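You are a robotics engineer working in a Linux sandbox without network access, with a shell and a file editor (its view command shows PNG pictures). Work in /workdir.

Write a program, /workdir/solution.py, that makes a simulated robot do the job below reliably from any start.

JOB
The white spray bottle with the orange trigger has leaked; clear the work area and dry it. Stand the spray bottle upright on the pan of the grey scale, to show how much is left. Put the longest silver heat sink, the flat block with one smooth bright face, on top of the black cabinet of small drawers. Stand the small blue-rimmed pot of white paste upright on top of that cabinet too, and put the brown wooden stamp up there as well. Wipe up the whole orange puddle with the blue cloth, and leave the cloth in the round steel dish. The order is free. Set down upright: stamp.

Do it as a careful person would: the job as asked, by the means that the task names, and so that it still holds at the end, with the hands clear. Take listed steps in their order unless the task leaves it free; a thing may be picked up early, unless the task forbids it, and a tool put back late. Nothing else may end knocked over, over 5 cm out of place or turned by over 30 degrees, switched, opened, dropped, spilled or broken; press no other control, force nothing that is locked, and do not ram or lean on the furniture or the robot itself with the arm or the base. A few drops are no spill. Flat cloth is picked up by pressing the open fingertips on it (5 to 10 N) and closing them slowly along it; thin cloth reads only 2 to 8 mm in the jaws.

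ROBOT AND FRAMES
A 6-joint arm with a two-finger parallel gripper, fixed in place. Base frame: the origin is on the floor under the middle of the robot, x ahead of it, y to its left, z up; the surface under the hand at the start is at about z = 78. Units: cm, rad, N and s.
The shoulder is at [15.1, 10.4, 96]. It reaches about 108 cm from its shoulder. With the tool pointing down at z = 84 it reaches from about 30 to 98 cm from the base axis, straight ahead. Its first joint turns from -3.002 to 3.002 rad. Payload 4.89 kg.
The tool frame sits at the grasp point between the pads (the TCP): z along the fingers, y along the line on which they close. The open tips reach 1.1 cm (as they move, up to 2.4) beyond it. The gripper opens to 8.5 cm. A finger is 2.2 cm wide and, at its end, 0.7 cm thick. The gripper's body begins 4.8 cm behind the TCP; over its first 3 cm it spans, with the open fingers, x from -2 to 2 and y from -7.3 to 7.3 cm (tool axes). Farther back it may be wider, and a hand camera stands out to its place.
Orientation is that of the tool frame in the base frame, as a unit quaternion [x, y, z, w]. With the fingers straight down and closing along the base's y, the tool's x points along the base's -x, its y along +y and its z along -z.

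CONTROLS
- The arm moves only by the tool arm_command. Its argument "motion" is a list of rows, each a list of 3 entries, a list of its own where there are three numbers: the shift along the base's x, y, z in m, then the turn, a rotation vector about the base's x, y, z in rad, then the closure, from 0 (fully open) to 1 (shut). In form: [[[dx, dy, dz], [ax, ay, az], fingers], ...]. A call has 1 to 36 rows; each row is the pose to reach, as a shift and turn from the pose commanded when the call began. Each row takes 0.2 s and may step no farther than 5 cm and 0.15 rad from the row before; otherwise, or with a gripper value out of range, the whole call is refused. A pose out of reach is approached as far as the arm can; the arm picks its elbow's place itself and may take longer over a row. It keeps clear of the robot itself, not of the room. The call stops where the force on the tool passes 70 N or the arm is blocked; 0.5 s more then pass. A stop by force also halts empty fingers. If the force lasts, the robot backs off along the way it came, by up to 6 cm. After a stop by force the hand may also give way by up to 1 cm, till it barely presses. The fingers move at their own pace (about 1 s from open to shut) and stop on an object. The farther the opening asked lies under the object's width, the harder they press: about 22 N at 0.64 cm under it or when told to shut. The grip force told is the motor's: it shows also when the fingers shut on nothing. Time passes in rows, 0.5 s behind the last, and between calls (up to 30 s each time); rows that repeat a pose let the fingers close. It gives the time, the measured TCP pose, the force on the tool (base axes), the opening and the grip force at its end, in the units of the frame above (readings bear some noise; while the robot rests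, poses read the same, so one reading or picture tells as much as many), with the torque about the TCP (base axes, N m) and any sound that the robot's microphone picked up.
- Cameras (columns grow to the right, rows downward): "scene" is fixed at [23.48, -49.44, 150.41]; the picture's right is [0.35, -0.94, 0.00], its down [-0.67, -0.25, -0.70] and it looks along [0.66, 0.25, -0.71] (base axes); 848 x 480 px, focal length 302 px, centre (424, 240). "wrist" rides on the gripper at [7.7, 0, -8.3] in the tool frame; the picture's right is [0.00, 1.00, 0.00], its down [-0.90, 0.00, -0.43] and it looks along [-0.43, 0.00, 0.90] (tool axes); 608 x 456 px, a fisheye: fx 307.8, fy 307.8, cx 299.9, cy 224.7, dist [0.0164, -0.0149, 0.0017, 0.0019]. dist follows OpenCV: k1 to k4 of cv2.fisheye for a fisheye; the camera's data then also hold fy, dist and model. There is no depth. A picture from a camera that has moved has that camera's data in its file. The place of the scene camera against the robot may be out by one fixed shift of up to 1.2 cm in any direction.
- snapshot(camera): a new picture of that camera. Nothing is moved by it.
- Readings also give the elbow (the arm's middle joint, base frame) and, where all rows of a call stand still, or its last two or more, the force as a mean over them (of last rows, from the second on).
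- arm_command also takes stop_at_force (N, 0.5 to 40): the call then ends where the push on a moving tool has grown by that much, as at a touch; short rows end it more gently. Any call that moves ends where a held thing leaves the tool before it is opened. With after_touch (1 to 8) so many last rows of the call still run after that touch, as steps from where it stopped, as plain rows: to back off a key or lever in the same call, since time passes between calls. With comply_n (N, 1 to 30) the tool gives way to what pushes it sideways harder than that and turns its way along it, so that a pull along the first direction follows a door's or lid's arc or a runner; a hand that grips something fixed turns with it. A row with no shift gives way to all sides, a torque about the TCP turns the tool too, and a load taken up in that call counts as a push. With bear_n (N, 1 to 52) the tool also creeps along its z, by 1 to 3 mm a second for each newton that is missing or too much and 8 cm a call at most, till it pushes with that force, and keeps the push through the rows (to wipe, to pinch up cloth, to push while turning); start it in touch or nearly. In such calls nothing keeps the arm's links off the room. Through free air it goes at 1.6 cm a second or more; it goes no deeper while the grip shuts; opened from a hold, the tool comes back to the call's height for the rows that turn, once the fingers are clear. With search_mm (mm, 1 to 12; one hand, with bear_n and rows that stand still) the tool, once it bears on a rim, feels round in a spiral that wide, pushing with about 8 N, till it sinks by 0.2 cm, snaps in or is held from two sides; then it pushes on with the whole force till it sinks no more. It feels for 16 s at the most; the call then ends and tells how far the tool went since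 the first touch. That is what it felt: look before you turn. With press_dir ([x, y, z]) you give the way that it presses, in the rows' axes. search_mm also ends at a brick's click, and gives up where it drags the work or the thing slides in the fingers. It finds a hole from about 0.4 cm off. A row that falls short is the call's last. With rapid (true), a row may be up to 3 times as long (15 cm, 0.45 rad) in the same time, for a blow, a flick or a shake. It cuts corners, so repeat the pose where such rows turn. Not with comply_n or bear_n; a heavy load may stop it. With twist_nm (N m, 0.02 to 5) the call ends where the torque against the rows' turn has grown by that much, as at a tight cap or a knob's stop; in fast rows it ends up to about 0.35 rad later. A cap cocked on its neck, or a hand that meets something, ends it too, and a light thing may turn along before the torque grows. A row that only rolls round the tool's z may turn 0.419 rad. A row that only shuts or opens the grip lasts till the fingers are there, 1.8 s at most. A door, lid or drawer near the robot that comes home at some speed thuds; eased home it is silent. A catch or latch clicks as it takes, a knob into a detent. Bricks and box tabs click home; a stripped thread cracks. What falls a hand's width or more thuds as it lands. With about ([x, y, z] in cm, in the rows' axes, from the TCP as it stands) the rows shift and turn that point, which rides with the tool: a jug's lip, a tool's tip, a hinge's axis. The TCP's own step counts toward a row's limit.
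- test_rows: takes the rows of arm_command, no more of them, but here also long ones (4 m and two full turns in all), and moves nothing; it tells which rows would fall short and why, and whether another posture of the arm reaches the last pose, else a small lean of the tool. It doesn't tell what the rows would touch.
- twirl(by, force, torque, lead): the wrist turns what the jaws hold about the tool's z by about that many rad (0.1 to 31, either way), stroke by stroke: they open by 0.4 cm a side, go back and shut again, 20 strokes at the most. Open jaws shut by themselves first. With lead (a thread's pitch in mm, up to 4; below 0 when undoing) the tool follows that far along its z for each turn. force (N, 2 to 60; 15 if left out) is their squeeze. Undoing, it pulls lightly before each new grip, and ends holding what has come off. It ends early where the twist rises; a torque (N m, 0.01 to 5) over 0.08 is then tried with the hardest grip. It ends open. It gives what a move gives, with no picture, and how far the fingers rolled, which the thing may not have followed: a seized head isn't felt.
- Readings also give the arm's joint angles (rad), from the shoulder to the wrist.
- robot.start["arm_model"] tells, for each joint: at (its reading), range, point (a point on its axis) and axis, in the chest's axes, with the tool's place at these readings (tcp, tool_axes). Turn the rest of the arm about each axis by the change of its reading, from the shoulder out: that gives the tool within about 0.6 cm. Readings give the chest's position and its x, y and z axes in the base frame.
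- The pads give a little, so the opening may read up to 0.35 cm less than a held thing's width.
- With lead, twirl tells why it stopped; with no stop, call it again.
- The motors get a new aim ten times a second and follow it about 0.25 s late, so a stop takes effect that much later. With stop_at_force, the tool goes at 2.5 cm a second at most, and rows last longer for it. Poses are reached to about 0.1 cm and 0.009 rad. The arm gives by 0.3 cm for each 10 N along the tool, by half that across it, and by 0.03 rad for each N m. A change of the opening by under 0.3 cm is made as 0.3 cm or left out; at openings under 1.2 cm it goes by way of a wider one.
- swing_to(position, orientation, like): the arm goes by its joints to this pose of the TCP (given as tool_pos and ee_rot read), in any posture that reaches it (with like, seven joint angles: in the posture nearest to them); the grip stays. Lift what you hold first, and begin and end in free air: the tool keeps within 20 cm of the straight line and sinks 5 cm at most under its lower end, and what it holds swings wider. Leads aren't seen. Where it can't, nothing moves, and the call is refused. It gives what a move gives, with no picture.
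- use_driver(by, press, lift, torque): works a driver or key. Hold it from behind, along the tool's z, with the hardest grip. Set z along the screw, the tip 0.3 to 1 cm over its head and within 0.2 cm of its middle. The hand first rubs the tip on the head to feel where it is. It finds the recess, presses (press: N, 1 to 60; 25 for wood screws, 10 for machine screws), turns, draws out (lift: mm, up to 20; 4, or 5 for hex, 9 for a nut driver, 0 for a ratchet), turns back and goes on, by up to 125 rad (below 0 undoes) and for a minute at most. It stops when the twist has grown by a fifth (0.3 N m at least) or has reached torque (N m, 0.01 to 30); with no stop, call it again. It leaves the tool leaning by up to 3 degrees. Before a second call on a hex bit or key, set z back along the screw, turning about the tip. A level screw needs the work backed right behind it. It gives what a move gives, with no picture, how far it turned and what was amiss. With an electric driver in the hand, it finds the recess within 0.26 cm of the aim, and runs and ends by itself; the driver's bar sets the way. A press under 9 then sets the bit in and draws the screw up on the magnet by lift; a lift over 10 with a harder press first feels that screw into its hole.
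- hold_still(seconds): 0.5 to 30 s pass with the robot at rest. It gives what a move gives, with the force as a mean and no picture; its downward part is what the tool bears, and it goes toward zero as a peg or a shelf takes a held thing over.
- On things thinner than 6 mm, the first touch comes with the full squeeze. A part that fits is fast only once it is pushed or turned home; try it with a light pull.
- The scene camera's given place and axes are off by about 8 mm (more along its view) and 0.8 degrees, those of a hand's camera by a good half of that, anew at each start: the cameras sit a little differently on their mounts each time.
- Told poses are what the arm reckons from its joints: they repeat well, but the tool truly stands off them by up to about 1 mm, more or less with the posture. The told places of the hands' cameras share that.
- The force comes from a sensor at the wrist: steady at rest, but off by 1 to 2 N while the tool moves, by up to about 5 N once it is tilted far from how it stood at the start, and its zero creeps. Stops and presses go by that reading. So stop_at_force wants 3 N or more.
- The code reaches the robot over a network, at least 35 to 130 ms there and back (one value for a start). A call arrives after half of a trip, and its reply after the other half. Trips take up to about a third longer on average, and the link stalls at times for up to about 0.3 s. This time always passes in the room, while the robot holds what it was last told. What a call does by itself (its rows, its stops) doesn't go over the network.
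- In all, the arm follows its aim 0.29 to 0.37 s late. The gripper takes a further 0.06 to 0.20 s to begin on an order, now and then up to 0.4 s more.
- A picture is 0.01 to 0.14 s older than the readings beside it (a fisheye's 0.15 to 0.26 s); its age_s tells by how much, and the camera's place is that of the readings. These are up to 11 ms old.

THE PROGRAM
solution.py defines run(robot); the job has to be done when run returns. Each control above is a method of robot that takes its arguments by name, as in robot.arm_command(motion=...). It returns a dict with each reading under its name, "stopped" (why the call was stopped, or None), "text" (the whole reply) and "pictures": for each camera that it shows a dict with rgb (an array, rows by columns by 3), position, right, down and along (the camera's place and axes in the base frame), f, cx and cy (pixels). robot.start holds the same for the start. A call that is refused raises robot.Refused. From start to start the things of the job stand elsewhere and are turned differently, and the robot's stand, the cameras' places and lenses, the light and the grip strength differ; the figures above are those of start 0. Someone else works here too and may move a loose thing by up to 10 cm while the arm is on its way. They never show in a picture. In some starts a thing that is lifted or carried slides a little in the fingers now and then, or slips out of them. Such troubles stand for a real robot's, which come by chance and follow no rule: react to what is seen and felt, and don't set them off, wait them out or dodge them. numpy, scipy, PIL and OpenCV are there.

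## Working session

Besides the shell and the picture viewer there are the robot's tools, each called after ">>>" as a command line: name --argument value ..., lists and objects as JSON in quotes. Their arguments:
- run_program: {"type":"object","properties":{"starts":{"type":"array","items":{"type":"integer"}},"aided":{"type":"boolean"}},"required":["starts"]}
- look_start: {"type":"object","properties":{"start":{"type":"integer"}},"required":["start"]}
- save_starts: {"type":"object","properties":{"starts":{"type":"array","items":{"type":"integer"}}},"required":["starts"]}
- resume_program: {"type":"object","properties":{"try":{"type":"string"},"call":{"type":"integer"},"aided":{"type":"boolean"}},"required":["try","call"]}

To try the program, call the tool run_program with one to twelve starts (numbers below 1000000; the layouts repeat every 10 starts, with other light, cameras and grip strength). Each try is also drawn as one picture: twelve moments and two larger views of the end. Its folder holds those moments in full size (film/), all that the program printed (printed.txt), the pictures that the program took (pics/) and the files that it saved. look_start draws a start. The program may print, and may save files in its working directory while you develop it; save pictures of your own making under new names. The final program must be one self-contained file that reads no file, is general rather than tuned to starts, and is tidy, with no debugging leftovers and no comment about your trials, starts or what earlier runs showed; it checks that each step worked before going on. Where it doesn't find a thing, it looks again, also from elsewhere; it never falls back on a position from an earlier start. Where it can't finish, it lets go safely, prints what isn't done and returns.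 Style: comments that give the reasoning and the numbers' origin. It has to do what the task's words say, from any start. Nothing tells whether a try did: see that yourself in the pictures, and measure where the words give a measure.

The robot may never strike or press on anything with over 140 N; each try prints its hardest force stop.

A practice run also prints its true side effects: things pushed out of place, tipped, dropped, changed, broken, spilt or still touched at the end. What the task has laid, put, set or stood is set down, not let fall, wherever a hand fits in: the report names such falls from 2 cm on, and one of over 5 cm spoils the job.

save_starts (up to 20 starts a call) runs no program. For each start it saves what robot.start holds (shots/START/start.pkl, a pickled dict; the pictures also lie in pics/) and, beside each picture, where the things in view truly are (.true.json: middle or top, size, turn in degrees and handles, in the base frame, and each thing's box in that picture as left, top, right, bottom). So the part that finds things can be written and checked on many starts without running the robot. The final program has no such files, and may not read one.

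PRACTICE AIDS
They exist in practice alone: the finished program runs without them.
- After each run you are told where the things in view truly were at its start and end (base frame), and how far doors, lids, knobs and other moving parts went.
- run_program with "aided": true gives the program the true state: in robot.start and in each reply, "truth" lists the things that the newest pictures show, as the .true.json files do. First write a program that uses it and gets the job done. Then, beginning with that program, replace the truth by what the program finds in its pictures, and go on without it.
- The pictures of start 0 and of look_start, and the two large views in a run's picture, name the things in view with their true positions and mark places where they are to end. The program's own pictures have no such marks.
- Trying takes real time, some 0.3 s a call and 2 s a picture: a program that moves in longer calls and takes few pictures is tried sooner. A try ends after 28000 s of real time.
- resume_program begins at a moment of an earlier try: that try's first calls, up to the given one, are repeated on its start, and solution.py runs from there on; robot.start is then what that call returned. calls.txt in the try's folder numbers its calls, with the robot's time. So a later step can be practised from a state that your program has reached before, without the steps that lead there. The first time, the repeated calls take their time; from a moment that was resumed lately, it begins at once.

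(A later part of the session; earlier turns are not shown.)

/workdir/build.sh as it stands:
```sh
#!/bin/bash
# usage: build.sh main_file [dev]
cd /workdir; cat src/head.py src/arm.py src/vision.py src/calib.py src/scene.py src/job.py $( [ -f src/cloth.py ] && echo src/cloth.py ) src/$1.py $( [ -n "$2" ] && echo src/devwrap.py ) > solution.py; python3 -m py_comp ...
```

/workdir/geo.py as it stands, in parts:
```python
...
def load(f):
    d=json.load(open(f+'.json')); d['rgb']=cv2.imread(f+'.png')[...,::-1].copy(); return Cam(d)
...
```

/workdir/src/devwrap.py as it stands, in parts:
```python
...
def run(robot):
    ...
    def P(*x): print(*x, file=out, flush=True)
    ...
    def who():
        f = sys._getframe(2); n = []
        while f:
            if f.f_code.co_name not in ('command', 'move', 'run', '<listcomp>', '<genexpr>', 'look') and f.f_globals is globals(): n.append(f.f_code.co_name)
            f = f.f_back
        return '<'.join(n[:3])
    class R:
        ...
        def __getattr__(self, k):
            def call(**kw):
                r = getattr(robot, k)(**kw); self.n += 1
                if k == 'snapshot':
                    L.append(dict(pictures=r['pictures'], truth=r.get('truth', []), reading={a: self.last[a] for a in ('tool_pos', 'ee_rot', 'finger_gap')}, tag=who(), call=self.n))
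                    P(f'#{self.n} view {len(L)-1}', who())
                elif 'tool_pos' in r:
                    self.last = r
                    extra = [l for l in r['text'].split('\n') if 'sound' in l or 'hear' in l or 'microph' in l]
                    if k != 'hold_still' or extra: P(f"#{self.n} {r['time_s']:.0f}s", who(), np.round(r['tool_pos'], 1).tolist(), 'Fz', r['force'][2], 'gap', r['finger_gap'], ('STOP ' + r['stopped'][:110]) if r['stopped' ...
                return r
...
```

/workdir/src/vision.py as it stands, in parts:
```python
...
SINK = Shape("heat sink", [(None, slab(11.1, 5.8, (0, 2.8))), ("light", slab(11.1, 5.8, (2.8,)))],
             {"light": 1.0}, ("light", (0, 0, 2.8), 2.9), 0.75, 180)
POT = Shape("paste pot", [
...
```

```bash
cd /workdir && grep -n "" runs/009_start11/log.txt | sed -n '20,110p' | cut -c1-210
```

```text
20:  note scale [69.7, -36.0, 78.0] 0 0.86  
21:  note steel dish [39.7, -41.5, 78.0] 0 0.82  
22:  note spray bottle [41.9, -12.2, 78.0] 295 0.79  
23:  note heat sink [53.4, -13.0, 78.0] 131 0.97  
24:  note paste pot [82.1, 18.0, 78.0] 0 0.48  
25:  note stamp [73.5, 34.4, 78.0] -7 0.81  
26:#28 44s travel<pick [41.6, -11.7, 123.0] Fz -0.3 gap 8.52  
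27:#30 view 9 pick
28:  note spray bottle [42.0, -12.4, 78.0] 295 0.82  
29:#31 47s travel<pick [41.7, -11.9, 108.2] Fz 0.0 gap 8.52  
30:#33 view 10 pick
31:  note spray bottle [42.0, -12.4, 78.0] 295 0.87  
32:#34 53s pick [41.8, -11.9, 99.2] Fz -0.1 gap 8.52  
33:#35 55s set_gap<pick [41.8, -11.9, 99.2] Fz -0.2 gap 2.4  
34:#36 57s pick [41.8, -11.8, 104.7] Fz -6.1 gap 2.4  
35:#37 61s travel<place [70.9, -36.0, 108.0] Fz -5.5 gap 2.4  
36:#39 view 11 place
37:  note scale [69.7, -36.0, 78.0] 0 0.91  
38:#40 63s place [70.9, -36.0, 108.0] Fz -5.6 gap 2.4  
39:#41 66s touch_down<place [70.9, -36.0, 103.5] Fz -5.5 gap 2.4  
40:#42 71s touch_down<place [70.9, -36.0, 101.0] Fz -5.4 gap 2.4 STOP stopped in row 25: the force on the tool changed by as much as was asked; the commanded pose now lies on the r 
41:#43 73s set_gap<let_go<place [70.8, -36.0, 101.0] Fz -0.4 gap 8.52  
42:#44 75s let_go<place [70.9, -36.0, 110.0] Fz -0.5 gap 8.52  
43:#46 view 12 place
44:  note spray bottle [71.4, -35.9, 79.8] 360 0.82  
45:#47 80s travel<pick [50.0, -9.1, 123.0] Fz 0.4 gap 8.52  
46:#49 view 13 pick
47:  note heat sink [53.4, -12.9, 78.0] 133 0.98  
48:#50 84s travel<pick [49.9, -9.0, 88.0] Fz 0.4 gap 8.52  
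49:#52 view 14 pick
50:  note heat sink [53.4, -12.8, 78.0] 131 0.99  
51:#53 90s pick [52.8, -11.9, 82.2] Fz 2.0 gap 8.52 STOP stopped in row 17: the force on the tool changed by as much as was asked; the commanded pose now lies on the r 
52:#54 91s pick [50.0, -8.9, 87.9] Fz -0.1 gap 8.52  
53:#55 92s set_gap [50.0, -8.9, 87.9] Fz 0.1 gap 8.52  
54:#56 97s travel<look_at<find [44.4, -2.7, 123.0] Fz 0.1 gap 8.52  
55:#58 view 15 look_at<find
56:#59 100s travel<look_at<find [44.4, -22.8, 123.0] Fz -0.3 gap 8.52  
57:#61 view 16 look_at<find
58:  note heat sink [58.4, -9.8, 78.0] 132 0.98  
59:#62 104s travel<pick [56.2, -7.3, 123.0] Fz 0.4 gap 8.52  
60:#64 view 17 pick
61:  note heat sink [58.2, -9.8, 78.0] 132 0.97  
62:#65 108s travel<pick [55.9, -7.3, 89.0] Fz -0.3 gap 8.52  
63:#67 view 18 pick
64:  note heat sink [58.3, -9.7, 78.0] 133 0.99  
65:#68 114s pick [58.3, -9.7, 80.6] Fz 0.3 gap 8.52  
66:#69 117s set_gap<pick [58.3, -9.7, 80.6] Fz 4.2 gap 5.8  
67:#70 119s pick [57.1, -8.4, 85.7] Fz -3.0 gap 5.8  
68:#71 122s travel<place [67.5, -8.9, 117.6] Fz -0.2 gap 0.32 STOP stopped in row 11: the held thing left the tool; the commanded pose is now the measured one ['heard: thud']
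69:#72 124s set_gap [67.5, -8.9, 117.6] Fz -0.1 gap 8.52  
70:#73 127s travel<look_at<find [49.4, 0.3, 123.0] Fz -0.1 gap 8.52  
71:#75 view 19 look_at<find
72:#76 130s travel<look_at<find [49.2, -19.7, 122.9] Fz -0.4 gap 8.52  
73:#78 view 20 look_at<find
74:  note heat sink [61.8, -6.0, 78.0] 144 0.57 REJECTED 
75:  note heat sink [64.2, -30.4, 78.0] 5 0.79  
76:#79 134s travel<pick [59.1, -30.9, 123.0] Fz 0.9 gap 8.52  
77:#81 view 21 pick
78:  note heat sink [65.1, -30.5, 78.0] 0 0.82  
79:#82 138s travel<pick [60.0, -30.5, 88.0] Fz 0.4 gap 8.52  
80:#84 view 22 pick
81:  note heat sink [63.6, -30.7, 78.0] 0 0.79  
82:#85 141s set_gap [60.0, -30.5, 88.0] Fz 0.5 gap 8.52  
83:#86 145s travel<look_at<find [54.6, -20.8, 123.0] Fz 0.0 gap 8.52  
84:#88 view 23 look_at<find
85:#89 148s travel<look_at<find [54.5, -40.7, 123.0] Fz -0.4 gap 8.52  
86:#91 view 24 look_at<find
87:  note heat sink [64.3, -30.8, 78.0] 0 0.8  
88:#92 152s travel<pick [59.2, -30.8, 123.0] Fz 0.3 gap 8.52  
89:#94 view 25 pick
90:  note heat sink [64.3, -30.7, 78.0] 1 0.81  
91:#95 156s travel<pick [59.0, -30.7, 87.9] Fz 1.0 gap 8.52  
92:#97 view 26 pick
93:  note heat sink [63.5, -30.8, 78.0] 0 0.79  
94:#98 162s pick [63.1, -30.9, 81.2] Fz 2.9 gap 8.52 STOP stopped in row 18: the force on the tool changed by as much as was asked; the commanded pose now lies on the r 
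95:#99 163s pick [58.3, -30.8, 87.9] Fz -0.1 gap 8.52  
96:#100 164s set_gap [58.3, -30.8, 87.9] Fz 0.1 gap 8.52  
97:#101 168s travel<look_at<find [54.5, -20.8, 123.0] Fz -0.4 gap 8.52  
98:#103 view 27 look_at<find
99:#104 172s travel<look_at<find [54.6, -40.8, 123.0] Fz -0.4 gap 8.52  
100:#106 view 28 look_at<find
101:  note heat sink [64.3, -30.8, 78.0] 1 0.8  
102:#107 176s travel<pick [59.2, -30.8, 123.0] Fz 0.0 gap 8.52  
103:#109 view 29 pick
104:  note heat sink [64.2, -30.6, 78.0] -1 0.82  
105:#110 180s travel<pick [58.9, -30.5, 88.0] Fz 0.6 gap 8.52  
106:#112 view 30 pick
107:  note heat sink [63.4, -30.7, 78.0] 0 0.79  
108:#113 186s pick [63.2, -30.7, 81.2] Fz 2.8 gap 8.52 STOP stopped in row 18: the force on the tool changed by as much as was asked; the commanded pose now lies on the r 
109:#114 188s pick [58.1, -30.8, 87.9] Fz -0.2 gap 8.52  
110:#115 188s set_gap [58.2, -30.8, 87.9] Fz -0.2 gap 8.52  
```

```bash
cd /workdir && python3 - <<'EOF'
s=open('src/vision.py').read()
s=s.replace('(0, 0, 2.8), 2.9), 0.75, 180)','(0, 0, 2.8), 2.9), 0.85, 180)')
open('src/vision.py','w').write(s)
s=open('src/devwrap.py').read()
s=s.replace("P(f'#{self.n} view {len(L)-1}', who())","""P(f'#{self.n} view {len(L)-1}', who())
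                    for t in r.get('truth', []):
                        if 'centre' in t and t['name'] in TRU and 'small heat' not in t['name'] and 'trigger' not in t['name'] and 'drawer' not in t['name'] and np.linalg.norm(np.subtract(t['centre'], TRU[t['name']])) > 0.3: P('  TRUE', t['name'], TRU[t['name']], '->', t['centre'], 'yaw', t.get('yaw'), 'tilt', t.get('tilt'), t.get('top_z', ''))
                        if 'centre' in t: TRU[t['name']] = t['centre']""").replace("L = []","L = []; TRU = {}")
open('src/devwrap.py','w').write(s)
import pickle
L=pickle.load(open('runs/009_start13/log.pkl','rb'))
for t in L['views'][1]['truth']:
    if 'cloth' not in t['name']: print(t)
EOF
./build.sh main_rigid dev
```

```text
{'name': 'bench cleaner bottle', 'centre': [42.8, -23.4, 89.2], 'size': [9.9, 5.2, 22.5], 'yaw': 37.0, 'tilt': 0, 'foot_top_z': [78.0, 100.5]}
{'name': 'parts scale pan', 'top': [71.8, -41.0, 79.8], 'size': [14.6, 14.0], 'yaw': -90.0}
{'name': 'long heat sink', 'centre': [41.0, -9.5, 79.4], 'size': [11.1, 5.8, 2.8], 'yaw': 102.0, 'tilt': 0, 'foot_top_z': [78.0, 80.8]}
{'name': 'small parts cabinet top', 'top': [94.0, -3.0, 108.0], 'size': [38.8, 14.8], 'yaw': -90.0}
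{'name': 'thermal paste pot', 'centre': [82.5, 9.4, 79.7], 'size': [6.4, 6.4, 3.4], 'yaw': -92.0, 'tilt': 0, 'foot_top_z': [78.0, 81.4]}
{'name': 'rubber stamp', 'centre': [73.5, 29.5, 81.3], 'size': [5.4, 2.6, 6.6], 'yaw': -90.0, 'tilt': 0, 'foot_top_z': [78.0, 84.6]}
{'name': 'steel dish', 'centre': [42.5, -46.9, 80.5], 'size': [13.4, 13.1, 5.0], 'yaw': -170.0, 'tilt': 0, 'foot_top_z': [78.0, 83.0]}
{'name': 'bench cleaner bottle trigger', 'centre': [40.4, -25.2, 96.0], 'handles': [[39.8, -25.6, 95.5]], 'moves': 'turns', 'axis': [0.6, -0.8, 0.0], 'pivot': [40.7, -25.0, 98.3], 'now': -0.0, 'shut_open': [0.0, 20.0]}
966 solution.py
```

>>> run_program --starts '[12,14,15,16,17,18,19,20,21,22,23,24]' --aided true

```text
start 12: the program ran to its end; ended at 62 s after 38 calls; force stops 0; side effects: spray is still touched; picture: runs/010_start12/film.png
truly, at the start (base frame, cm): bench cleaner bottle middle [31.4, -16.7, 89.2], turned -46.0 degrees; parts scale pan top [61.8, -36.0, 79.8], turned -90.0 degrees; long heat sink middle [48.4, -17.3, 79.4], turned 163.0 degrees; small parts cabinet top top [84.0, 2.0, 108.0], turned -90.0 degrees; thermal paste pot middle [65.0, 20.6, 79.7], turned -136.0 degrees; rubber stamp middle [63.5, 34.5, 81.3], turned -90.0 degrees; microfibre cloth middle [38.1, 34.9, 78.3], its own corners [[21.6, 51.9, 78.3], [21.3, 19.5, 78.4], [53.6, 18.7, 78.3], [53.8, 51.0, 78.5]], 100% lying open; steel dish middle [31.6, -39.0, 80.5], turned -86.0 degrees; bench cleaner bottle trigger middle [29.3, -14.5, 96.0], turned to -0.0 degrees (shut 0.0, open 20.0)
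truly, at the end (base frame, cm): bench cleaner bottle middle [55.7, -0.5, 98.6], turned 159.0 degrees; parts scale pan top [61.8, -36.0, 79.8], turned -90.0 degrees; long heat sink middle [48.4, -17.3, 79.4], turned 163.0 degrees; small parts cabinet top top [84.0, 2.0, 108.0], turned -90.0 degrees; thermal paste pot middle [65.0, 20.6, 79.7], turned -136.0 degrees; rubber stamp middle [63.5, 34.5, 81.3], turned -90.0 degrees; microfibre cloth middle [38.1, 34.9, 78.3], its own corners [[21.6, 51.9, 78.3], [21.3, 19.5, 78.4], [53.6, 18.7, 78.3], [53.8, 51.0, 78.5]], 100% lying open; steel dish middle [31.6, -39.0, 80.5], turned -86.0 degrees; bench cleaner bottle trigger middle [58.5, -1.6, 105.4], turned to -0.0 degrees (shut 0.0, open 20.0); small heat sink middle [61.0, -3.5, 80.9], turned -98.0 degrees; top third small parts cabinet drawer middle [83.5, -2.9, 102.8], slid to 0.0 (shut 0.0, open 12.5); top second small parts cabinet drawer middle [83.5, 6.8, 102.8], slid to 0.0 (shut 0.0, open 12.5); small heat sink middle [62.5, -10.0, 80.9], turned -84.0 degrees; second third small parts cabinet drawer middle [83.5, -2.9, 95.5], slid to 0.0 (shut 0.0, open 12.5); top right small parts cabinet drawer middle [83.5, -12.6, 102.8], slid to 0.0 (shut 0.0, open 12.5); second second small parts cabinet drawer middle [83.5, 6.8, 95.5], slid to 0.0 (shut 0.0, open 12.5)
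truly, parts that move: bench cleaner bottle trigger turns from 0 (shut) to 20 (open) degrees: -0 at the start, -0 to -0 on the way, -0 at the end; desk fan vanes turns from 0 (shut) to 180 (open) degrees: 0 at the start, 0 to 0 on the way, 0 at the end; top left small parts cabinet drawer slides from 0 (shut) to 125 (open) mm: 0 at the start, 0 to 0 on the way, 0 at the end; top second small parts cabinet drawer slides from 0 (shut) to 125 (open) mm: 0 at the start, 0 to 0 on the way, 0 at the end; second left small parts cabinet drawer slides from 0 (shut) to 125 (open) mm: 0 at the start, 0 to 0 on the way, 0 at the end; second second small parts cabinet drawer slides from 0 (shut) to 125 (open) mm: 0 at the start, 0 to 0 on the way, 0 at the end; third left small parts cabinet drawer slides from 0 (shut) to 125 (open) mm: 0 at the start, 0 to 0 on the way, 0 at the end; top third small parts cabinet drawer slides from 0 (shut) to 125 (open) mm: 0 at the start, 0 to 0 on the way, 0 at the end
Traceback (most recent call last):
  File "solution.py", line 964, in run
    try: _run(R())
         ~~~~^^^^^
  File "solution.py", line 922, in run
    Mover(scene, shape).run()
    ~~~~~~~~~~~~~~~~~~~~~~~^^
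  File "solution.py", line 813, in run
    thing = grasp and self.place(grasp)
                      ~~~~~~~~~~^^^^^^^
  File "solution.py", line 893, in place
    arm.travel(over, carry)
    ~~~~~~~~~~^^^^^^^^^^^^^
  File "solution.py", line 233, in travel
    return self.move(*path)
           ~~~~~~~~~^^^^^^^
  File "solution.py", line 215, in move
    stopped = self.command(rows, **options)
  File "solution.py", line 196, in command
    self.reading = self.robot.arm_command(motion=rows, **options)
                   ~~~~~~~~~~~~~~~~~~~~~~^^^^^^^^^^^^^^^^^^^^^^^^
  File "solution.py", line 947, in call
    r = getattr(robot, k)(**kw); self.n += 1
Refused: row 1 steps farther than a row can; nothing moved

start 14: the program ran to its end; ended at 236 s after 140 calls; force stops 0; side effects: none; picture: runs/010_start14/film.png
truly, at the start (base frame, cm): bench cleaner bottle middle [46.0, -17.8, 89.2], turned 80.0 degrees; parts scale pan top [71.8, -36.0, 79.8], turned -90.0 degrees; long heat sink middle [37.0, -13.2, 79.4], turned -97.0 degrees; small parts cabinet top top [94.0, 2.0, 108.0], turned -90.0 degrees; thermal paste pot middle [76.5, 16.9, 79.7], turned -55.0 degrees; rubber stamp middle [73.5, 34.5, 81.3], turned -90.0 degrees; microfibre cloth middle [48.1, 34.9, 78.3], its own corners [[31.6, 51.9, 78.3], [31.3, 19.5, 78.4], [63.6, 18.7, 78.3], [63.8, 51.0, 78.5]], 100% lying open; steel dish middle [45.0, -33.7, 80.5], turned -116.0 degrees; bench cleaner bottle trigger middle [45.4, -20.9, 96.0], turned to -0.0 degrees (shut 0.0, open 20.0)
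truly, at the end (base frame, cm): bench cleaner bottle middle [72.7, -36.0, 91.0], turned 180.0 degrees; long heat sink middle [92.7, -10.2, 109.4], turned 0.0 degrees; small parts cabinet top top [94.0, 2.0, 108.0], turned -90.0 degrees; thermal paste pot middle [91.8, 1.8, 109.7], turned -53.0 degrees; rubber stamp middle [91.8, 13.9, 111.3], turned -119.0 degrees; microfibre cloth middle [48.1, 34.9, 78.3], its own corners [[31.6, 51.9, 78.3], [31.3, 19.5, 78.4], [63.6, 18.7, 78.3], [63.8, 51.0, 78.5]], 100% lying open; steel dish middle [45.0, -33.7, 80.5], turned -116.0 degrees; top right small parts cabinet drawer middle [93.5, -12.6, 102.8], slid to 0.0 (shut 0.0, open 12.5); second right small parts cabinet drawer middle [93.5, -12.6, 95.5], slid to 0.0 (shut 0.0, open 12.5); small heat sink middle [72.0, -17.0, 80.9], turned -90.0 degrees
truly, parts that move: bench cleaner bottle trigger turns from 0 (shut) to 20 (open) degrees: -0 at the start, -0 to -0 on the way, -0 at the end; desk fan vanes turns from 0 (shut) to 180 (open) degrees: 0 at the start, 0 to 0 on the way, 0 at the end; top left small parts cabinet drawer slides from 0 (shut) to 125 (open) mm: 0 at the start, 0 to 0 on the way, 0 at the end; top second small parts cabinet drawer slides from 0 (shut) to 125 (open) mm: 0 at the start, 0 to 0 on the way, 0 at the end; second left small parts cabinet drawer slides from 0 (shut) to 125 (open) mm: 0 at the start, 0 to 0 on the way, 0 at the end; top third small parts cabinet drawer slides from 0 (shut) to 125 (open) mm: 0 at the start, 0 to 0 on the way, 0 at the end; top right small parts cabinet drawer slides from 0 (shut) to 125 (open) mm: 0 at the start, 0 to 0 on the way, 0 at the end; second third small parts cabinet drawer slides from 0 (shut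) to 125 (open) mm: 0 at the start, 0 to 0 on the way, 0 at the end

start 15: the program ran to its end; ended at 334 s after 192 calls; force stops 0; side effects: none; picture: runs/010_start15/film.png
truly, at the start (base frame, cm): bench cleaner bottle middle [40.9, -24.2, 89.2], turned -3.0 degrees; parts scale pan top [71.8, -41.0, 79.8], turned -90.0 degrees; long heat sink middle [59.9, -19.3, 79.4], turned -94.0 degrees; small parts cabinet top top [94.0, -3.0, 108.0], turned -90.0 degrees; thermal paste pot middle [72.9, 20.3, 79.7], turned 104.0 degrees; rubber stamp middle [73.5, 29.5, 81.3], turned -90.0 degrees; microfibre cloth middle [48.1, 29.9, 78.3], its own corners [[31.6, 46.8, 78.3], [31.3, 14.5, 78.4], [63.6, 13.7, 78.3], [63.8, 45.9, 78.5]], 100% lying open; steel dish middle [48.0, -44.4, 80.5], turned -24.0 degrees
truly, at the end (base frame, cm): bench cleaner bottle middle [70.2, -41.1, 91.0], turned 0.0 degrees; long heat sink middle [92.8, -15.0, 109.4], turned 0.0 degrees; thermal paste pot middle [91.8, -3.0, 109.7], turned 69.0 degrees; rubber stamp middle [91.9, 9.0, 111.3], turned -109.0 degrees; microfibre cloth middle [48.1, 29.9, 78.3], its own corners [[31.6, 46.8, 78.3], [31.3, 14.5, 78.4], [63.6, 13.7, 78.3], [63.8, 45.9, 78.5]], 100% lying open; steel dish middle [48.0, -44.4, 80.5], turned -24.0 degrees; bench cleaner bottle trigger middle [67.1, -41.1, 97.8], turned to -0.0 degrees (shut 0.0, open 20.0); top right small parts cabinet drawer middle [93.5, -17.6, 102.8], slid to 0.0 (shut 0.0, open 12.5); top third small parts cabinet drawer middle [93.5, -7.9, 102.8], slid to 0.0 (shut 0.0, open 12.5); second right small parts cabinet drawer middle [93.5, -17.6, 95.5], slid to 0.0 (shut 0.0, open 12.5); small heat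 sink middle [72.0, -22.0, 80.9], turned -90.0 degrees
truly, parts that move: bench cleaner bottle trigger turns from 0 (shut) to 20 (open) degrees: -0 at the start, -0 to -0 on the way, -0 at the end; desk fan vanes turns from 0 (shut) to 180 (open) degrees: 0 at the start, 0 to 0 on the way, 0 at the end; top left small parts cabinet drawer slides from 0 (shut) to 125 (open) mm: 0 at the start, 0 to 0 on the way, 0 at the end; second left small parts cabinet drawer slides from 0 (shut) to 125 (open) mm: 0 at the start, 0 to 0 on the way, 0 at the end; top second small parts cabinet drawer slides from 0 (shut) to 125 (open) mm: 0 at the start, 0 to 0 on the way, 0 at the end; top third small parts cabinet drawer slides from 0 (shut) to 125 (open) mm: 0 at the start, 0 to 0 on the way, 0 at the end; top right small parts cabinet drawer slides from 0 (shut) to 125 (open) mm: 0 at the start, 0 to 0 on the way, 0 at the end; second second small parts cabinet drawer slides from 0 (shut) to 125 (open) mm: 0 at the start, 0 to 0 on the way, 0 at the end

start 16: the program ran to its end; ended at 215 s after 124 calls; force stops 0; side effects: none; picture: runs/010_start16/film.png
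truly, at the start (base frame, cm): bench cleaner bottle middle [42.4, -14.2, 89.2], turned -107.0 degrees; parts scale pan top [71.8, -36.0, 79.8], turned -90.0 degrees; long heat sink middle [61.3, -4.3, 79.4], turned -86.0 degrees; small parts cabinet top top [94.0, 2.0, 108.0], turned -90.0 degrees; thermal paste pot middle [80.1, 7.1, 79.7], turned -20.0 degrees; rubber stamp middle [73.5, 34.5, 81.3], turned -90.0 degrees; microfibre cloth middle [48.1, 34.9, 78.3], its own corners [[31.6, 51.8, 78.3], [31.3, 19.5, 78.4], [63.6, 18.7, 78.3], [63.8, 50.9, 78.5]], 100% lying open; steel dish middle [42.2, -42.3, 80.5], turned 118.0 degrees
truly, at the end (base frame, cm): bench cleaner bottle middle [72.6, -36.1, 91.0], turned 180.0 degrees; parts scale pan top [71.8, -36.0, 79.8], turned -90.0 degrees; long heat sink middle [92.9, -10.4, 109.4], turned 0.0 degrees; thermal paste pot middle [92.1, 1.5, 109.7], turned -18.0 degrees; microfibre cloth middle [48.1, 34.9, 78.3], its own corners [[31.6, 51.8, 78.3], [31.3, 19.5, 78.4], [63.6, 18.7, 78.3], [63.8, 50.9, 78.5]], 100% lying open; steel dish middle [42.2, -42.3, 80.5], turned 118.0 degrees; bench cleaner bottle trigger middle [75.6, -36.2, 97.8], turned to -0.0 degrees (shut 0.0, open 20.0); top right small parts cabinet drawer middle [93.5, -12.6, 102.8], slid to 0.0 (shut 0.0, open 12.5); second right small parts cabinet drawer middle [93.5, -12.6, 95.5], slid to 0.0 (shut 0.0, open 12.5); small heat sink middle [72.0, -17.0, 80.9], turned -90.0 degrees
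truly, parts that move: bench cleaner bottle trigger turns from 0 (shut) to 20 (open) degrees: -0 at the start, -0 to -0 on the way, -0 at the end; desk fan vanes turns from 0 (shut) to 180 (open) degrees: 0 at the start, 0 to 0 on the way, 0 at the end; top left small parts cabinet drawer slides from 0 (shut) to 125 (open) mm: 0 at the start, 0 to 0 on the way, 0 at the end; top second small parts cabinet drawer slides from 0 (shut) to 125 (open) mm: 0 at the start, 0 to 0 on the way, 0 at the end; second left small parts cabinet drawer slides from 0 (shut) to 125 (open) mm: 0 at the start, 0 to 0 on the way, 0 at the end; top third small parts cabinet drawer slides from 0 (shut) to 125 (open) mm: 0 at the start, 0 to 0 on the way, 0 at the end; top right small parts cabinet drawer slides from 0 (shut) to 125 (open) mm: 0 at the start, 0 to 0 on the way, 0 at the end; second third small parts cabinet drawer slides from 0 (shut) to 125 (open) mm: 0 at the start, 0 to 0 on the way, 0 at the end

start 17: the program ran to its end; ended at 73 s after 44 calls; force stops 0; side effects: spray is still touched; picture: runs/010_start17/film.png
truly, at the start (base frame, cm): bench cleaner bottle middle [31.2, -19.6, 89.2], turned 58.0 degrees; parts scale pan top [61.8, -36.0, 79.8], turned -90.0 degrees; long heat sink middle [43.6, -22.1, 79.4], turned 168.0 degrees; small parts cabinet top top [84.0, 2.0, 108.0], turned -90.0 degrees; thermal paste pot middle [39.1, 14.4, 79.7], turned 7.0 degrees; rubber stamp middle [63.5, 34.5, 81.3], turned -90.0 degrees; microfibre cloth middle [38.1, 34.9, 78.3], its own corners [[21.6, 51.9, 78.3], [21.3, 19.5, 78.4], [53.6, 18.7, 78.3], [53.8, 51.0, 78.5]], 100% lying open; steel dish middle [33.7, -42.1, 80.5], turned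 -154.0 degrees; bench cleaner bottle trigger middle [29.5, -22.2, 96.0], turned to -0.0 degrees (shut 0.0, open 20.0)
truly, at the end (base frame, cm): bench cleaner bottle middle [62.6, 63.6, 96.7], turned 92.0 degrees; parts scale pan top [61.8, -36.0, 79.8], turned -90.0 degrees; long heat sink middle [43.6, -22.1, 79.4], turned 168.0 degrees; small parts cabinet top top [84.0, 2.0, 108.0], turned -90.0 degrees; thermal paste pot middle [39.1, 14.4, 79.7], turned 7.0 degrees; rubber stamp middle [63.5, 34.5, 81.3], turned -90.0 degrees; microfibre cloth middle [38.1, 34.9, 78.3], its own corners [[21.6, 51.9, 78.3], [21.3, 19.5, 78.4], [53.6, 18.7, 78.3], [53.8, 51.0, 78.5]], 100% lying open; steel dish middle [33.7, -42.1, 80.5], turned -154.0 degrees; bench cleaner bottle trigger middle [62.8, 60.4, 103.4], turned to -0.0 degrees (shut 0.0, open 20.0); desk fan vanes middle [73.6, 46.5, 104.5], turned to -0.0 degrees (shut 0.0, open 180.0); desk fan middle [77.4, 48.2, 97.9], turned -65.0 degrees; desk fan speed dial middle [71.0, 45.3, 82.7], turned to 0.0 degrees (shut 0.0, open 120.0)
truly, parts that move: bench cleaner bottle trigger turns from 0 (shut) to 20 (open) degrees: -0 at the start, -0 to -0 on the way, -0 at the end; desk fan vanes turns from 0 (shut) to 180 (open) degrees: 0 at the start, 0 to 0 on the way, -0 at the end; top left small parts cabinet drawer slides from 0 (shut) to 125 (open) mm: 0 at the start, 0 to 0 on the way, 0 at the end; top second small parts cabinet drawer slides from 0 (shut) to 125 (open) mm: 0 at the start, 0 to 0 on the way, 0 at the end; second left small parts cabinet drawer slides from 0 (shut) to 125 (open) mm: 0 at the start, 0 to 0 on the way, 0 at the end; second second small parts cabinet drawer slides from 0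 (shut) to 125 (open) mm: 0 at the start, 0 to 0 on the way, 0 at the end; third left small parts cabinet drawer slides from 0 (shut) to 125 (open) mm: 0 at the start, 0 to 0 on the way, 0 at the end; top third small parts cabinet drawer slides from 0 (shut) to 125 (open) mm: 0 at the start, 0 to 0 on the way, 0 at the end
Traceback (most recent call last):
  File "solution.py", line 964, in run
    try: _run(R())
         ~~~~^^^^^
  File "solution.py", line 922, in run
    Mover(scene, shape).run()
    ~~~~~~~~~~~~~~~~~~~~~~~^^
  File "solution.py", line 813, in run
    thing = grasp and self.place(grasp)
                      ~~~~~~~~~~^^^^^^^
  File "solution.py", line 901, in place
    self.touch_down(down)
    ~~~~~~~~~~~~~~~^^^^^^
  File "solution.py", line 910, in touch_down
    self.arm.move(down.shifted(z=-1.5), step=0.12, stop_at_force=5)
    ~~~~~~~~~~~~~^^^^^^^^^^^^^^^^^^^^^^^^^^^^^^^^^^^^^^^^^^^^^^^^^^
  File "solution.py", line 215, in move
    stopped = self.command(rows, **options)
  File "solution.py", line 196, in command
    self.reading = self.robot.arm_command(motion=rows, **options)
                   ~~~~~~~~~~~~~~~~~~~~~~^^^^^^^^^^^^^^^^^^^^^^^^
  File "solution.py", line 947, in call
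    r = getattr(robot, k)(**kw); self.n += 1
Refused: row 1 steps farther than a row can; nothing moved

start 18: the program ran to its end; ended at 231 s after 141 calls; force stops 0; side effects: none; picture: runs/010_start18/film.png
truly, at the start (base frame, cm): bench cleaner bottle middle [33.8, -23.0, 89.2], turned 120.0 degrees; parts scale pan top [66.8, -31.0, 79.8], turned -90.0 degrees; long heat sink middle [56.1, -17.6, 79.4], turned -8.0 degrees; small parts cabinet top top [89.0, 7.0, 108.0], turned -90.0 degrees; thermal paste pot middle [74.4, 3.7, 79.7], turned 13.0 degrees; rubber stamp middle [68.5, 39.5, 81.3], turned -90.0 degrees; microfibre cloth middle [43.1, 39.9, 78.3], its own corners [[26.6, 56.9, 78.3], [26.3, 24.5, 78.4], [58.6, 23.7, 78.3], [58.8, 56.0, 78.5]], 100% lying open; steel dish middle [37.9, -39.2, 80.5], turned -163.0 degrees; bench cleaner bottle trigger middle [35.4, -25.7, 96.0], turned to -0.0 degrees (shut 0.0, open 20.0)
truly, at the end (base frame, cm): bench cleaner bottle middle [67.6, -31.2, 91.0], turned -180.0 degrees; long heat sink middle [88.4, -5.6, 109.4], turned 1.0 degrees; thermal paste pot middle [87.3, 6.5, 109.7], turned 13.0 degrees; rubber stamp middle [87.3, 18.5, 111.3], turned -145.0 degrees; microfibre cloth middle [43.1, 39.9, 78.3], its own corners [[26.6, 56.9, 78.3], [26.3, 24.5, 78.4], [58.6, 23.7, 78.3], [58.8, 56.0, 78.5]], 100% lying open; steel dish middle [37.9, -39.2, 80.5], turned -163.0 degrees; bench cleaner bottle trigger middle [70.7, -31.2, 97.8], turned to -0.0 degrees (shut 0.0, open 20.0); top right small parts cabinet drawer middle [88.5, -7.6, 102.8], slid to 0.0 (shut 0.0, open 12.5); second right small parts cabinet drawer middle [88.5, -7.6, 95.5], slid to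 0.0 (shut 0.0, open 12.5); parts scale middle [65.0, -31.0, 78.9], turned -90.0 degrees; parts scale tare button middle [56.4, -36.5, 79.9], slid to -0.0 (shut 0.0, open 0.2); top third small parts cabinet drawer middle [88.5, 2.1, 102.8], slid to 0.0 (shut 0.0, open 12.5)
truly, parts that move: bench cleaner bottle trigger turns from 0 (shut) to 20 (open) degrees: -0 at the start, -0 to -0 on the way, -0 at the end; top left small parts cabinet drawer slides from 0 (shut) to 125 (open) mm: 0 at the start, 0 to 0 on the way, 0 at the end; desk fan vanes turns from 0 (shut) to 180 (open) degrees: 0 at the start, 0 to 0 on the way, 0 at the end; top second small parts cabinet drawer slides from 0 (shut) to 125 (open) mm: 0 at the start, 0 to 0 on the way, 0 at the end; second left small parts cabinet drawer slides from 0 (shut) to 125 (open) mm: 0 at the start, 0 to 0 on the way, 0 at the end; second second small parts cabinet drawer slides from 0 (shut) to 125 (open) mm: 0 at the start, 0 to 0 on the way, 0 at the end; top third small parts cabinet drawer slides from 0 (shut) to 125 (open) mm: 0 at the start, 0 to 0 on the way, 0 at the end; third left small parts cabinet drawer slides from 0 (shut) to 125 (open) mm: 0 at the start, 0 to 0 on the way, 0 at the end

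start 19: the program ran to its end; ended at 267 s after 158 calls; force stops 0; side effects: none; picture: runs/010_start19/film.png
truly, at the start (base frame, cm): bench cleaner bottle middle [45.7, -16.0, 89.2], turned -21.0 degrees; parts scale pan top [71.8, -36.0, 79.8], turned -90.0 degrees; long heat sink middle [60.4, -15.0, 79.4], turned 34.0 degrees; small parts cabinet top top [94.0, 2.0, 108.0], turned -90.0 degrees; thermal paste pot middle [78.4, 8.1, 79.7], turned -148.0 degrees; rubber stamp middle [73.5, 34.5, 81.3], turned -90.0 degrees; microfibre cloth middle [48.1, 34.9, 78.3], its own corners [[31.6, 51.8, 78.3], [31.3, 19.5, 78.4], [63.6, 18.7, 78.3], [63.8, 50.9, 78.5]], 100% lying open; steel dish middle [45.8, -43.5, 80.5], turned 123.0 degrees
truly, at the end (base frame, cm): bench cleaner bottle middle [70.3, -35.9, 91.0], turned 0.0 degrees; long heat sink middle [92.7, -10.3, 109.4], turned 1.0 degrees; thermal paste pot middle [91.8, 1.7, 109.7], turned -162.0 degrees; rubber stamp middle [91.5, 13.8, 111.3], turned -132.0 degrees; microfibre cloth middle [48.1, 34.9, 78.3], its own corners [[31.6, 51.8, 78.3], [31.3, 19.5, 78.4], [63.6, 18.7, 78.3], [63.8, 50.9, 78.5]], 100% lying open; steel dish middle [45.8, -43.5, 80.5], turned 123.0 degrees; bench cleaner bottle trigger middle [67.2, -35.9, 97.8], turned to -0.0 degrees (shut 0.0, open 20.0); top right small parts cabinet drawer middle [93.5, -12.6, 102.8], slid to 0.0 (shut 0.0, open 12.5); second right small parts cabinet drawer middle [93.5, -12.6, 95.5], slid to 0.0 (shut 0.0, open 12.5); small heat sink middle [72.0, -17.0, 80.9], turned -90.0 degrees
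truly, parts that move: bench cleaner bottle trigger turns from 0 (shut) to 20 (open) degrees: -0 at the start, -0 to -0 on the way, -0 at the end; desk fan vanes turns from 0 (shut) to 180 (open) degrees: 0 at the start, 0 to 0 on the way, 0 at the end; top left small parts cabinet drawer slides from 0 (shut) to 125 (open) mm: 0 at the start, 0 to 0 on the way, 0 at the end; top second small parts cabinet drawer slides from 0 (shut) to 125 (open) mm: 0 at the start, 0 to 0 on the way, 0 at the end; second left small parts cabinet drawer slides from 0 (shut) to 125 (open) mm: 0 at the start, 0 to 0 on the way, 0 at the end; top third small parts cabinet drawer slides from 0 (shut) to 125 (open) mm: 0 at the start, 0 to 0 on the way, 0 at the end; top right small parts cabinet drawer slides from 0 (shut) to 125 (open) mm: 0 at the start, 0 to 0 on the way, 0 at the end; second third small parts cabinet drawer slides from 0 (shut) to 125 (open) mm: 0 at the start, 0 to 0 on the way, 0 at the end

start 20: the program ran to its end; ended at 212 s after 124 calls; force stops 0; side effects: none; picture: runs/010_start20/film.png
truly, at the start (base frame, cm): bench cleaner bottle middle [48.5, -5.0, 89.2], turned 47.0 degrees; parts scale pan top [71.8, -31.0, 79.8], turned -90.0 degrees; long heat sink middle [61.3, -5.5, 79.4], turned -5.0 degrees; small parts cabinet top top [94.0, 7.0, 108.0], turned -90.0 degrees; thermal paste pot middle [67.6, 14.6, 79.7], turned 129.0 degrees; rubber stamp middle [73.5, 39.5, 81.3], turned -90.0 degrees; microfibre cloth middle [48.1, 39.9, 78.3], its own corners [[31.6, 56.9, 78.3], [31.3, 24.5, 78.4], [63.6, 23.7, 78.3], [63.8, 56.0, 78.5]], 100% lying open; steel dish middle [40.9, -34.4, 80.5], turned -131.0 degrees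; bench cleaner bottle trigger middle [46.4, -7.3, 96.0], turned to -0.0 degrees (shut 0.0, open 20.0)
truly, at the end (base frame, cm): bench cleaner bottle middle [70.4, -31.0, 91.0], turned 0.0 degrees; parts scale pan top [71.8, -31.0, 79.8], turned -90.0 degrees; long heat sink middle [93.2, -2.2, 109.4], turned 1.0 degrees; small parts cabinet top top [94.0, 7.0, 108.0], turned -90.0 degrees; thermal paste pot middle [92.1, 9.9, 109.7], turned 160.0 degrees; rubber stamp middle [91.8, 21.9, 111.3], turned -143.0 degrees; microfibre cloth middle [48.1, 39.9, 78.3], its own corners [[31.6, 56.9, 78.3], [31.3, 24.5, 78.4], [63.6, 23.7, 78.3], [63.8, 56.0, 78.5]], 100% lying open; steel dish middle [40.9, -34.4, 80.5], turned -131.0 degrees; bench cleaner bottle trigger middle [67.4, -31.0, 97.8], turned to -0.0 degrees (shut 0.0, open 20.0); top right small parts cabinet drawer middle [93.5, -7.6, 102.8], slid to 0.0 (shut 0.0, open 12.5); parts scale tare button middle [61.4, -36.5, 79.9], slid to -0.0 (shut 0.0, open 0.2); parts scale middle [70.0, -31.0, 78.9], turned -90.0 degrees
truly, parts that move: bench cleaner bottle trigger turns from 0 (shut) to 20 (open) degrees: -0 at the start, -0 to -0 on the way, -0 at the end; desk fan vanes turns from 0 (shut) to 180 (open) degrees: 0 at the start, 0 to 0 on the way, 0 at the end; top left small parts cabinet drawer slides from 0 (shut) to 125 (open) mm: 0 at the start, 0 to 0 on the way, 0 at the end; top second small parts cabinet drawer slides from 0 (shut) to 125 (open) mm: 0 at the start, 0 to 0 on the way, 0 at the end; second left small parts cabinet drawer slides from 0 (shut) to 125 (open) mm: 0 at the start, 0 to 0 on the way, 0 at the end; second second small parts cabinet drawer slides from 0 (shut)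 to 125 (open) mm: 0 at the start, 0 to 0 on the way, 0 at the end; top third small parts cabinet drawer slides from 0 (shut) to 125 (open) mm: 0 at the start, 0 to 0 on the way, 0 at the end; top right small parts cabinet drawer slides from 0 (shut) to 125 (open) mm: 0 at the start, 0 to 0 on the way, 0 at the end

start 21: the program ran to its end; ended at 226 s after 137 calls; force stops 0; side effects: none; picture: runs/010_start21/film.png
truly, at the start (base frame, cm): bench cleaner bottle middle [41.5, -11.3, 89.2], turned -65.0 degrees; parts scale pan top [71.8, -36.0, 79.8], turned -90.0 degrees; long heat sink middle [53.5, -12.8, 79.4], turned 131.0 degrees; small parts cabinet top top [94.0, 2.0, 108.0], turned -90.0 degrees; thermal paste pot middle [82.4, 18.0, 79.7], turned -169.0 degrees; rubber stamp middle [73.5, 34.5, 81.3], turned -90.0 degrees; microfibre cloth middle [48.1, 34.9, 78.3], its own corners [[31.6, 51.8, 78.3], [31.3, 19.5, 78.4], [63.6, 18.7, 78.3], [63.8, 50.9, 78.5]], 100% lying open; steel dish middle [39.6, -42.0, 80.5], turned 101.0 degrees
truly, at the end (base frame, cm): bench cleaner bottle middle [70.5, -36.0, 91.0], turned -1.0 degrees; parts scale pan top [71.8, -36.0, 79.8], turned -90.0 degrees; long heat sink middle [93.1, -7.7, 109.4], turned 180.0 degrees; thermal paste pot middle [92.4, 4.3, 109.7], turned -153.0 degrees; rubber stamp middle [92.4, 16.3, 111.3], turned -133.0 degrees; microfibre cloth middle [48.1, 34.9, 78.3], its own corners [[31.6, 51.8, 78.3], [31.3, 19.5, 78.4], [63.6, 18.7, 78.3], [63.8, 50.9, 78.5]], 100% lying open; steel dish middle [39.6, -42.0, 80.5], turned 101.0 degrees; bench cleaner bottle trigger middle [67.4, -36.0, 97.8], turned to -0.0 degrees (shut 0.0, open 20.0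); top right small parts cabinet drawer middle [93.5, -12.6, 102.8], slid to 0.0 (shut 0.0, open 12.5); second right small parts cabinet drawer middle [93.5, -12.6, 95.5], slid to 0.0 (shut 0.0, open 12.5); small heat sink middle [72.0, -17.0, 80.9], turned -90.0 degrees
truly, parts that move: bench cleaner bottle trigger turns from 0 (shut) to 20 (open) degrees: -0 at the start, -0 to -0 on the way, -0 at the end; desk fan vanes turns from 0 (shut) to 180 (open) degrees: 0 at the start, 0 to 0 on the way, 0 at the end; top left small parts cabinet drawer slides from 0 (shut) to 125 (open) mm: 0 at the start, 0 to 0 on the way, 0 at the end; top second small parts cabinet drawer slides from 0 (shut) to 125 (open) mm: 0 at the start, 0 to 0 on the way, 0 at the end; second left small parts cabinet drawer slides from 0 (shut) to 125 (open) mm: 0 at the start, 0 to 0 on the way, 0 at the end; top third small parts cabinet drawer slides from 0 (shut) to 125 (open) mm: 0 at the start, 0 to 0 on the way, 0 at the end; top right small parts cabinet drawer slides from 0 (shut) to 125 (open) mm: 0 at the start, 0 to 0 on the way, 0 at the end; second third small parts cabinet drawer slides from 0 (shut) to 125 (open) mm: 0 at the start, 0 to 0 on the way, 0 at the end

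start 22: the program ran to its end; ended at 63 s after 38 calls; force stops 0; side effects: spray is still touched; picture: runs/010_start22/film.png
truly, at the start (base frame, cm): bench cleaner bottle middle [31.4, -16.7, 89.2], turned -46.0 degrees; parts scale pan top [61.8, -36.0, 79.8], turned -90.0 degrees; long heat sink middle [48.4, -17.3, 79.4], turned 163.0 degrees; small parts cabinet top top [84.0, 2.0, 108.0], turned -90.0 degrees; thermal paste pot middle [65.0, 20.6, 79.7], turned -136.0 degrees; rubber stamp middle [63.5, 34.5, 81.3], turned -90.0 degrees; microfibre cloth middle [38.1, 34.9, 78.3], its own corners [[21.6, 51.9, 78.3], [21.3, 19.5, 78.4], [53.6, 18.7, 78.3], [53.8, 51.0, 78.5]], 100% lying open; steel dish middle [31.6, -39.0, 80.5], turned -86.0 degrees; bench cleaner bottle trigger middle [29.3, -14.5, 96.0], turned to -0.0 degrees (shut 0.0, open 20.0)
truly, at the end (base frame, cm): bench cleaner bottle middle [55.5, -0.5, 98.6], turned 159.0 degrees; parts scale pan top [61.8, -36.0, 79.8], turned -90.0 degrees; long heat sink middle [48.4, -17.3, 79.4], turned 163.0 degrees; small parts cabinet top top [84.0, 2.0, 108.0], turned -90.0 degrees; thermal paste pot middle [65.0, 20.6, 79.7], turned -136.0 degrees; rubber stamp middle [63.5, 34.5, 81.3], turned -90.0 degrees; microfibre cloth middle [38.1, 34.9, 78.3], its own corners [[21.6, 51.9, 78.3], [21.3, 19.5, 78.4], [53.6, 18.7, 78.3], [53.8, 51.0, 78.5]], 100% lying open; steel dish middle [31.6, -39.0, 80.5], turned -86.0 degrees; small heat sink middle [61.0, -3.5, 80.9], turned -98.0 degrees; top third small parts cabinet drawer middle [83.5, -2.9, 102.8], slid to 0.0 (shut 0.0, open 12.5); top second small parts cabinet drawer middle [83.5, 6.8, 102.8], slid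 to 0.0 (shut 0.0, open 12.5); small heat sink middle [62.5, -10.0, 80.9], turned -84.0 degrees; second third small parts cabinet drawer middle [83.5, -2.9, 95.5], slid to 0.0 (shut 0.0, open 12.5); top right small parts cabinet drawer middle [83.5, -12.6, 102.8], slid to 0.0 (shut 0.0, open 12.5); second second small parts cabinet drawer middle [83.5, 6.8, 95.5], slid to 0.0 (shut 0.0, open 12.5); small heat sink middle [62.0, -17.0, 80.9], turned -90.0 degrees
truly, parts that move: bench cleaner bottle trigger turns from 0 (shut) to 20 (open) degrees: -0 at the start, -0 to -0 on the way, -0 at the end; desk fan vanes turns from 0 (shut) to 180 (open) degrees: 0 at the start, 0 to 0 on the way, 0 at the end; top left small parts cabinet drawer slides from 0 (shut) to 125 (open) mm: 0 at the start, 0 to 0 on the way, 0 at the end; top second small parts cabinet drawer slides from 0 (shut) to 125 (open) mm: 0 at the start, 0 to 0 on the way, 0 at the end; second left small parts cabinet drawer slides from 0 (shut) to 125 (open) mm: 0 at the start, 0 to 0 on the way, 0 at the end; second second small parts cabinet drawer slides from 0 (shut) to 125 (open) mm: 0 at the start, 0 to 0 on the way, 0 at the end; third left small parts cabinet drawer slides from 0 (shut) to 125 (open) mm: 0 at the start, 0 to 0 on the way, 0 at the end; top third small parts cabinet drawer slides from 0 (shut) to 125 (open) mm: 0 at the start, 0 to 0 on the way, 0 at the end
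Traceback (most recent call last):
  File "solution.py", line 964, in run
    try: _run(R())
         ~~~~^^^^^
  File "solution.py", line 922, in run
    Mover(scene, shape).run()
    ~~~~~~~~~~~~~~~~~~~~~~~^^
  File "solution.py", line 813, in run
    thing = grasp and self.place(grasp)
                      ~~~~~~~~~~^^^^^^^
  File "solution.py", line 893, in place
    arm.travel(over, carry)
    ~~~~~~~~~~^^^^^^^^^^^^^
  File "solution.py", line 233, in travel
    return self.move(*path)
           ~~~~~~~~~^^^^^^^
  File "solution.py", line 215, in move
    stopped = self.command(rows, **options)
  File "solution.py", line 196, in command
    self.reading = self.robot.arm_command(motion=rows, **options)
                   ~~~~~~~~~~~~~~~~~~~~~~^^^^^^^^^^^^^^^^^^^^^^^^
  File "solution.py", line 947, in call
    r = getattr(robot, k)(**kw); self.n += 1
Refused: row 1 steps farther than a row can; nothing moved

start 23: the program ran to its end; ended at 284 s after 173 calls; force stops 0; side effects: none; picture: runs/010_start23/film.png
truly, at the start (base frame, cm): bench cleaner bottle middle [42.8, -23.4, 89.2], turned 37.0 degrees; parts scale pan top [71.8, -41.0, 79.8], turned -90.0 degrees; long heat sink middle [41.0, -9.5, 79.4], turned 102.0 degrees; small parts cabinet top top [94.0, -3.0, 108.0], turned -90.0 degrees; thermal paste pot middle [82.5, 9.4, 79.7], turned -92.0 degrees; rubber stamp middle [73.5, 29.5, 81.3], turned -90.0 degrees; microfibre cloth middle [48.1, 29.9, 78.3], its own corners [[31.6, 46.8, 78.3], [31.3, 14.5, 78.4], [63.6, 13.7, 78.3], [63.8, 45.9, 78.5]], 100% lying open; steel dish middle [42.5, -46.9, 80.5], turned -170.0 degrees
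truly, at the end (base frame, cm): bench cleaner bottle middle [70.6, -41.2, 91.0], turned 0.0 degrees; parts scale pan top [71.8, -41.0, 79.8], turned -90.0 degrees; long heat sink middle [92.5, -15.2, 109.4], turned -180.0 degrees; small parts cabinet top top [94.0, -3.0, 108.0], turned -90.0 degrees; thermal paste pot middle [91.7, -3.1, 109.7], turned -92.0 degrees; rubber stamp middle [91.6, 8.9, 111.3], turned -115.0 degrees; microfibre cloth middle [48.1, 29.9, 78.3], its own corners [[31.6, 46.8, 78.3], [31.3, 14.5, 78.4], [63.6, 13.7, 78.3], [63.8, 45.9, 78.5]], 100% lying open; steel dish middle [42.5, -46.9, 80.5], turned -170.0 degrees; bench cleaner bottle trigger middle [67.5, -41.2, 97.8], turned to -0.0 degrees (shut 0.0, open 20.0); top right small parts cabinet drawer middle [93.5, -17.6, 102.8], slid to 0.0 (shut 0.0, open 12.5); top third small parts cabinet drawer middle [93.5, -7.9, 102.8], slid to 0.0 (shut 0.0, open 12.5); second right small parts cabinet drawer middle [93.5, -17.6, 95.5], slid to 0.0 (shut 0.0, open 12.5); small heat sink middle [72.0, -22.0, 80.9], turned -90.0 degrees
truly, parts that move: bench cleaner bottle trigger turns from 0 (shut) to 20 (open) degrees: -0 at the start, -0 to -0 on the way, -0 at the end; desk fan vanes turns from 0 (shut) to 180 (open) degrees: 0 at the start, 0 to 0 on the way, 0 at the end; top left small parts cabinet drawer slides from 0 (shut) to 125 (open) mm: 0 at the start, 0 to 0 on the way, 0 at the end; second left small parts cabinet drawer slides from 0 (shut) to 125 (open) mm: 0 at the start, 0 to 0 on the way, 0 at the end; top second small parts cabinet drawer slides from 0 (shut) to 125 (open) mm: 0 at the start, 0 to 0 on the way, 0 at the end; top third small parts cabinet drawer slides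 from 0 (shut) to 125 (open) mm: 0 at the start, 0 to 0 on the way, 0 at the end; top right small parts cabinet drawer slides from 0 (shut) to 125 (open) mm: 0 at the start, 0 to 0 on the way, 0 at the end; second second small parts cabinet drawer slides from 0 (shut) to 125 (open) mm: 0 at the start, 0 to 0 on the way, 0 at the end
Not done: heat sink: the heat sink can't be found

start 24: the program ran to its end; ended at 216 s after 124 calls; force stops 0; side effects: none; picture: runs/010_start24/film.png
truly, at the start (base frame, cm): bench cleaner bottle middle [46.0, -17.8, 89.2], turned 80.0 degrees; parts scale pan top [71.8, -36.0, 79.8], turned -90.0 degrees; long heat sink middle [37.0, -13.2, 79.4], turned -97.0 degrees; small parts cabinet top top [94.0, 2.0, 108.0], turned -90.0 degrees; thermal paste pot middle [76.5, 16.9, 79.7], turned -55.0 degrees; rubber stamp middle [73.5, 34.5, 81.3], turned -90.0 degrees; microfibre cloth middle [48.1, 34.9, 78.3], its own corners [[31.6, 51.9, 78.3], [31.3, 19.5, 78.4], [63.6, 18.7, 78.3], [63.8, 51.0, 78.5]], 100% lying open; steel dish middle [45.0, -33.7, 80.5], turned -116.0 degrees; bench cleaner bottle trigger middle [45.4, -20.9, 96.0], turned to -0.0 degrees (shut 0.0, open 20.0)
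truly, at the end (base frame, cm): bench cleaner bottle middle [72.4, -36.1, 91.0], turned 180.0 degrees; long heat sink middle [92.6, -10.2, 109.4], turned 0.0 degrees; thermal paste pot middle [91.8, 1.8, 109.7], turned -70.0 degrees; rubber stamp middle [91.7, 13.8, 111.3], turned -114.0 degrees; microfibre cloth middle [48.1, 34.9, 78.3], its own corners [[31.6, 51.9, 78.3], [31.3, 19.5, 78.4], [63.6, 18.7, 78.3], [63.8, 51.0, 78.5]], 100% lying open; steel dish middle [45.0, -33.7, 80.5], turned -116.0 degrees; top right small parts cabinet drawer middle [93.5, -12.6, 102.8], slid to 0.0 (shut 0.0, open 12.5); second right small parts cabinet drawer middle [93.5, -12.6, 95.5], slid to 0.0 (shut 0.0, open 12.5); small heat sink middle [72.0, -17.0, 80.9], turned -90.0 degrees
truly, parts that move: bench cleaner bottle trigger turns from 0 (shut) to 20 (open) degrees: -0 at the start, -0 to -0 on the way, -0 at the end; desk fan vanes turns from 0 (shut) to 180 (open) degrees: 0 at the start, 0 to 0 on the way, 0 at the end; top left small parts cabinet drawer slides from 0 (shut) to 125 (open) mm: 0 at the start, 0 to 0 on the way, 0 at the end; top second small parts cabinet drawer slides from 0 (shut) to 125 (open) mm: 0 at the start, 0 to 0 on the way, 0 at the end; second left small parts cabinet drawer slides from 0 (shut) to 125 (open) mm: 0 at the start, 0 to 0 on the way, 0 at the end; top third small parts cabinet drawer slides from 0 (shut) to 125 (open) mm: 0 at the start, 0 to 0 on the way, 0 at the end; top right small parts cabinet drawer slides from 0 (shut) to 125 (open) mm: 0 at the start, 0 to 0 on the way, 0 at the end; second third small parts cabinet drawer slides from 0 (shut) to 125 (open) mm: 0 at the start, 0 to 0 on the way, 0 at the end
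```

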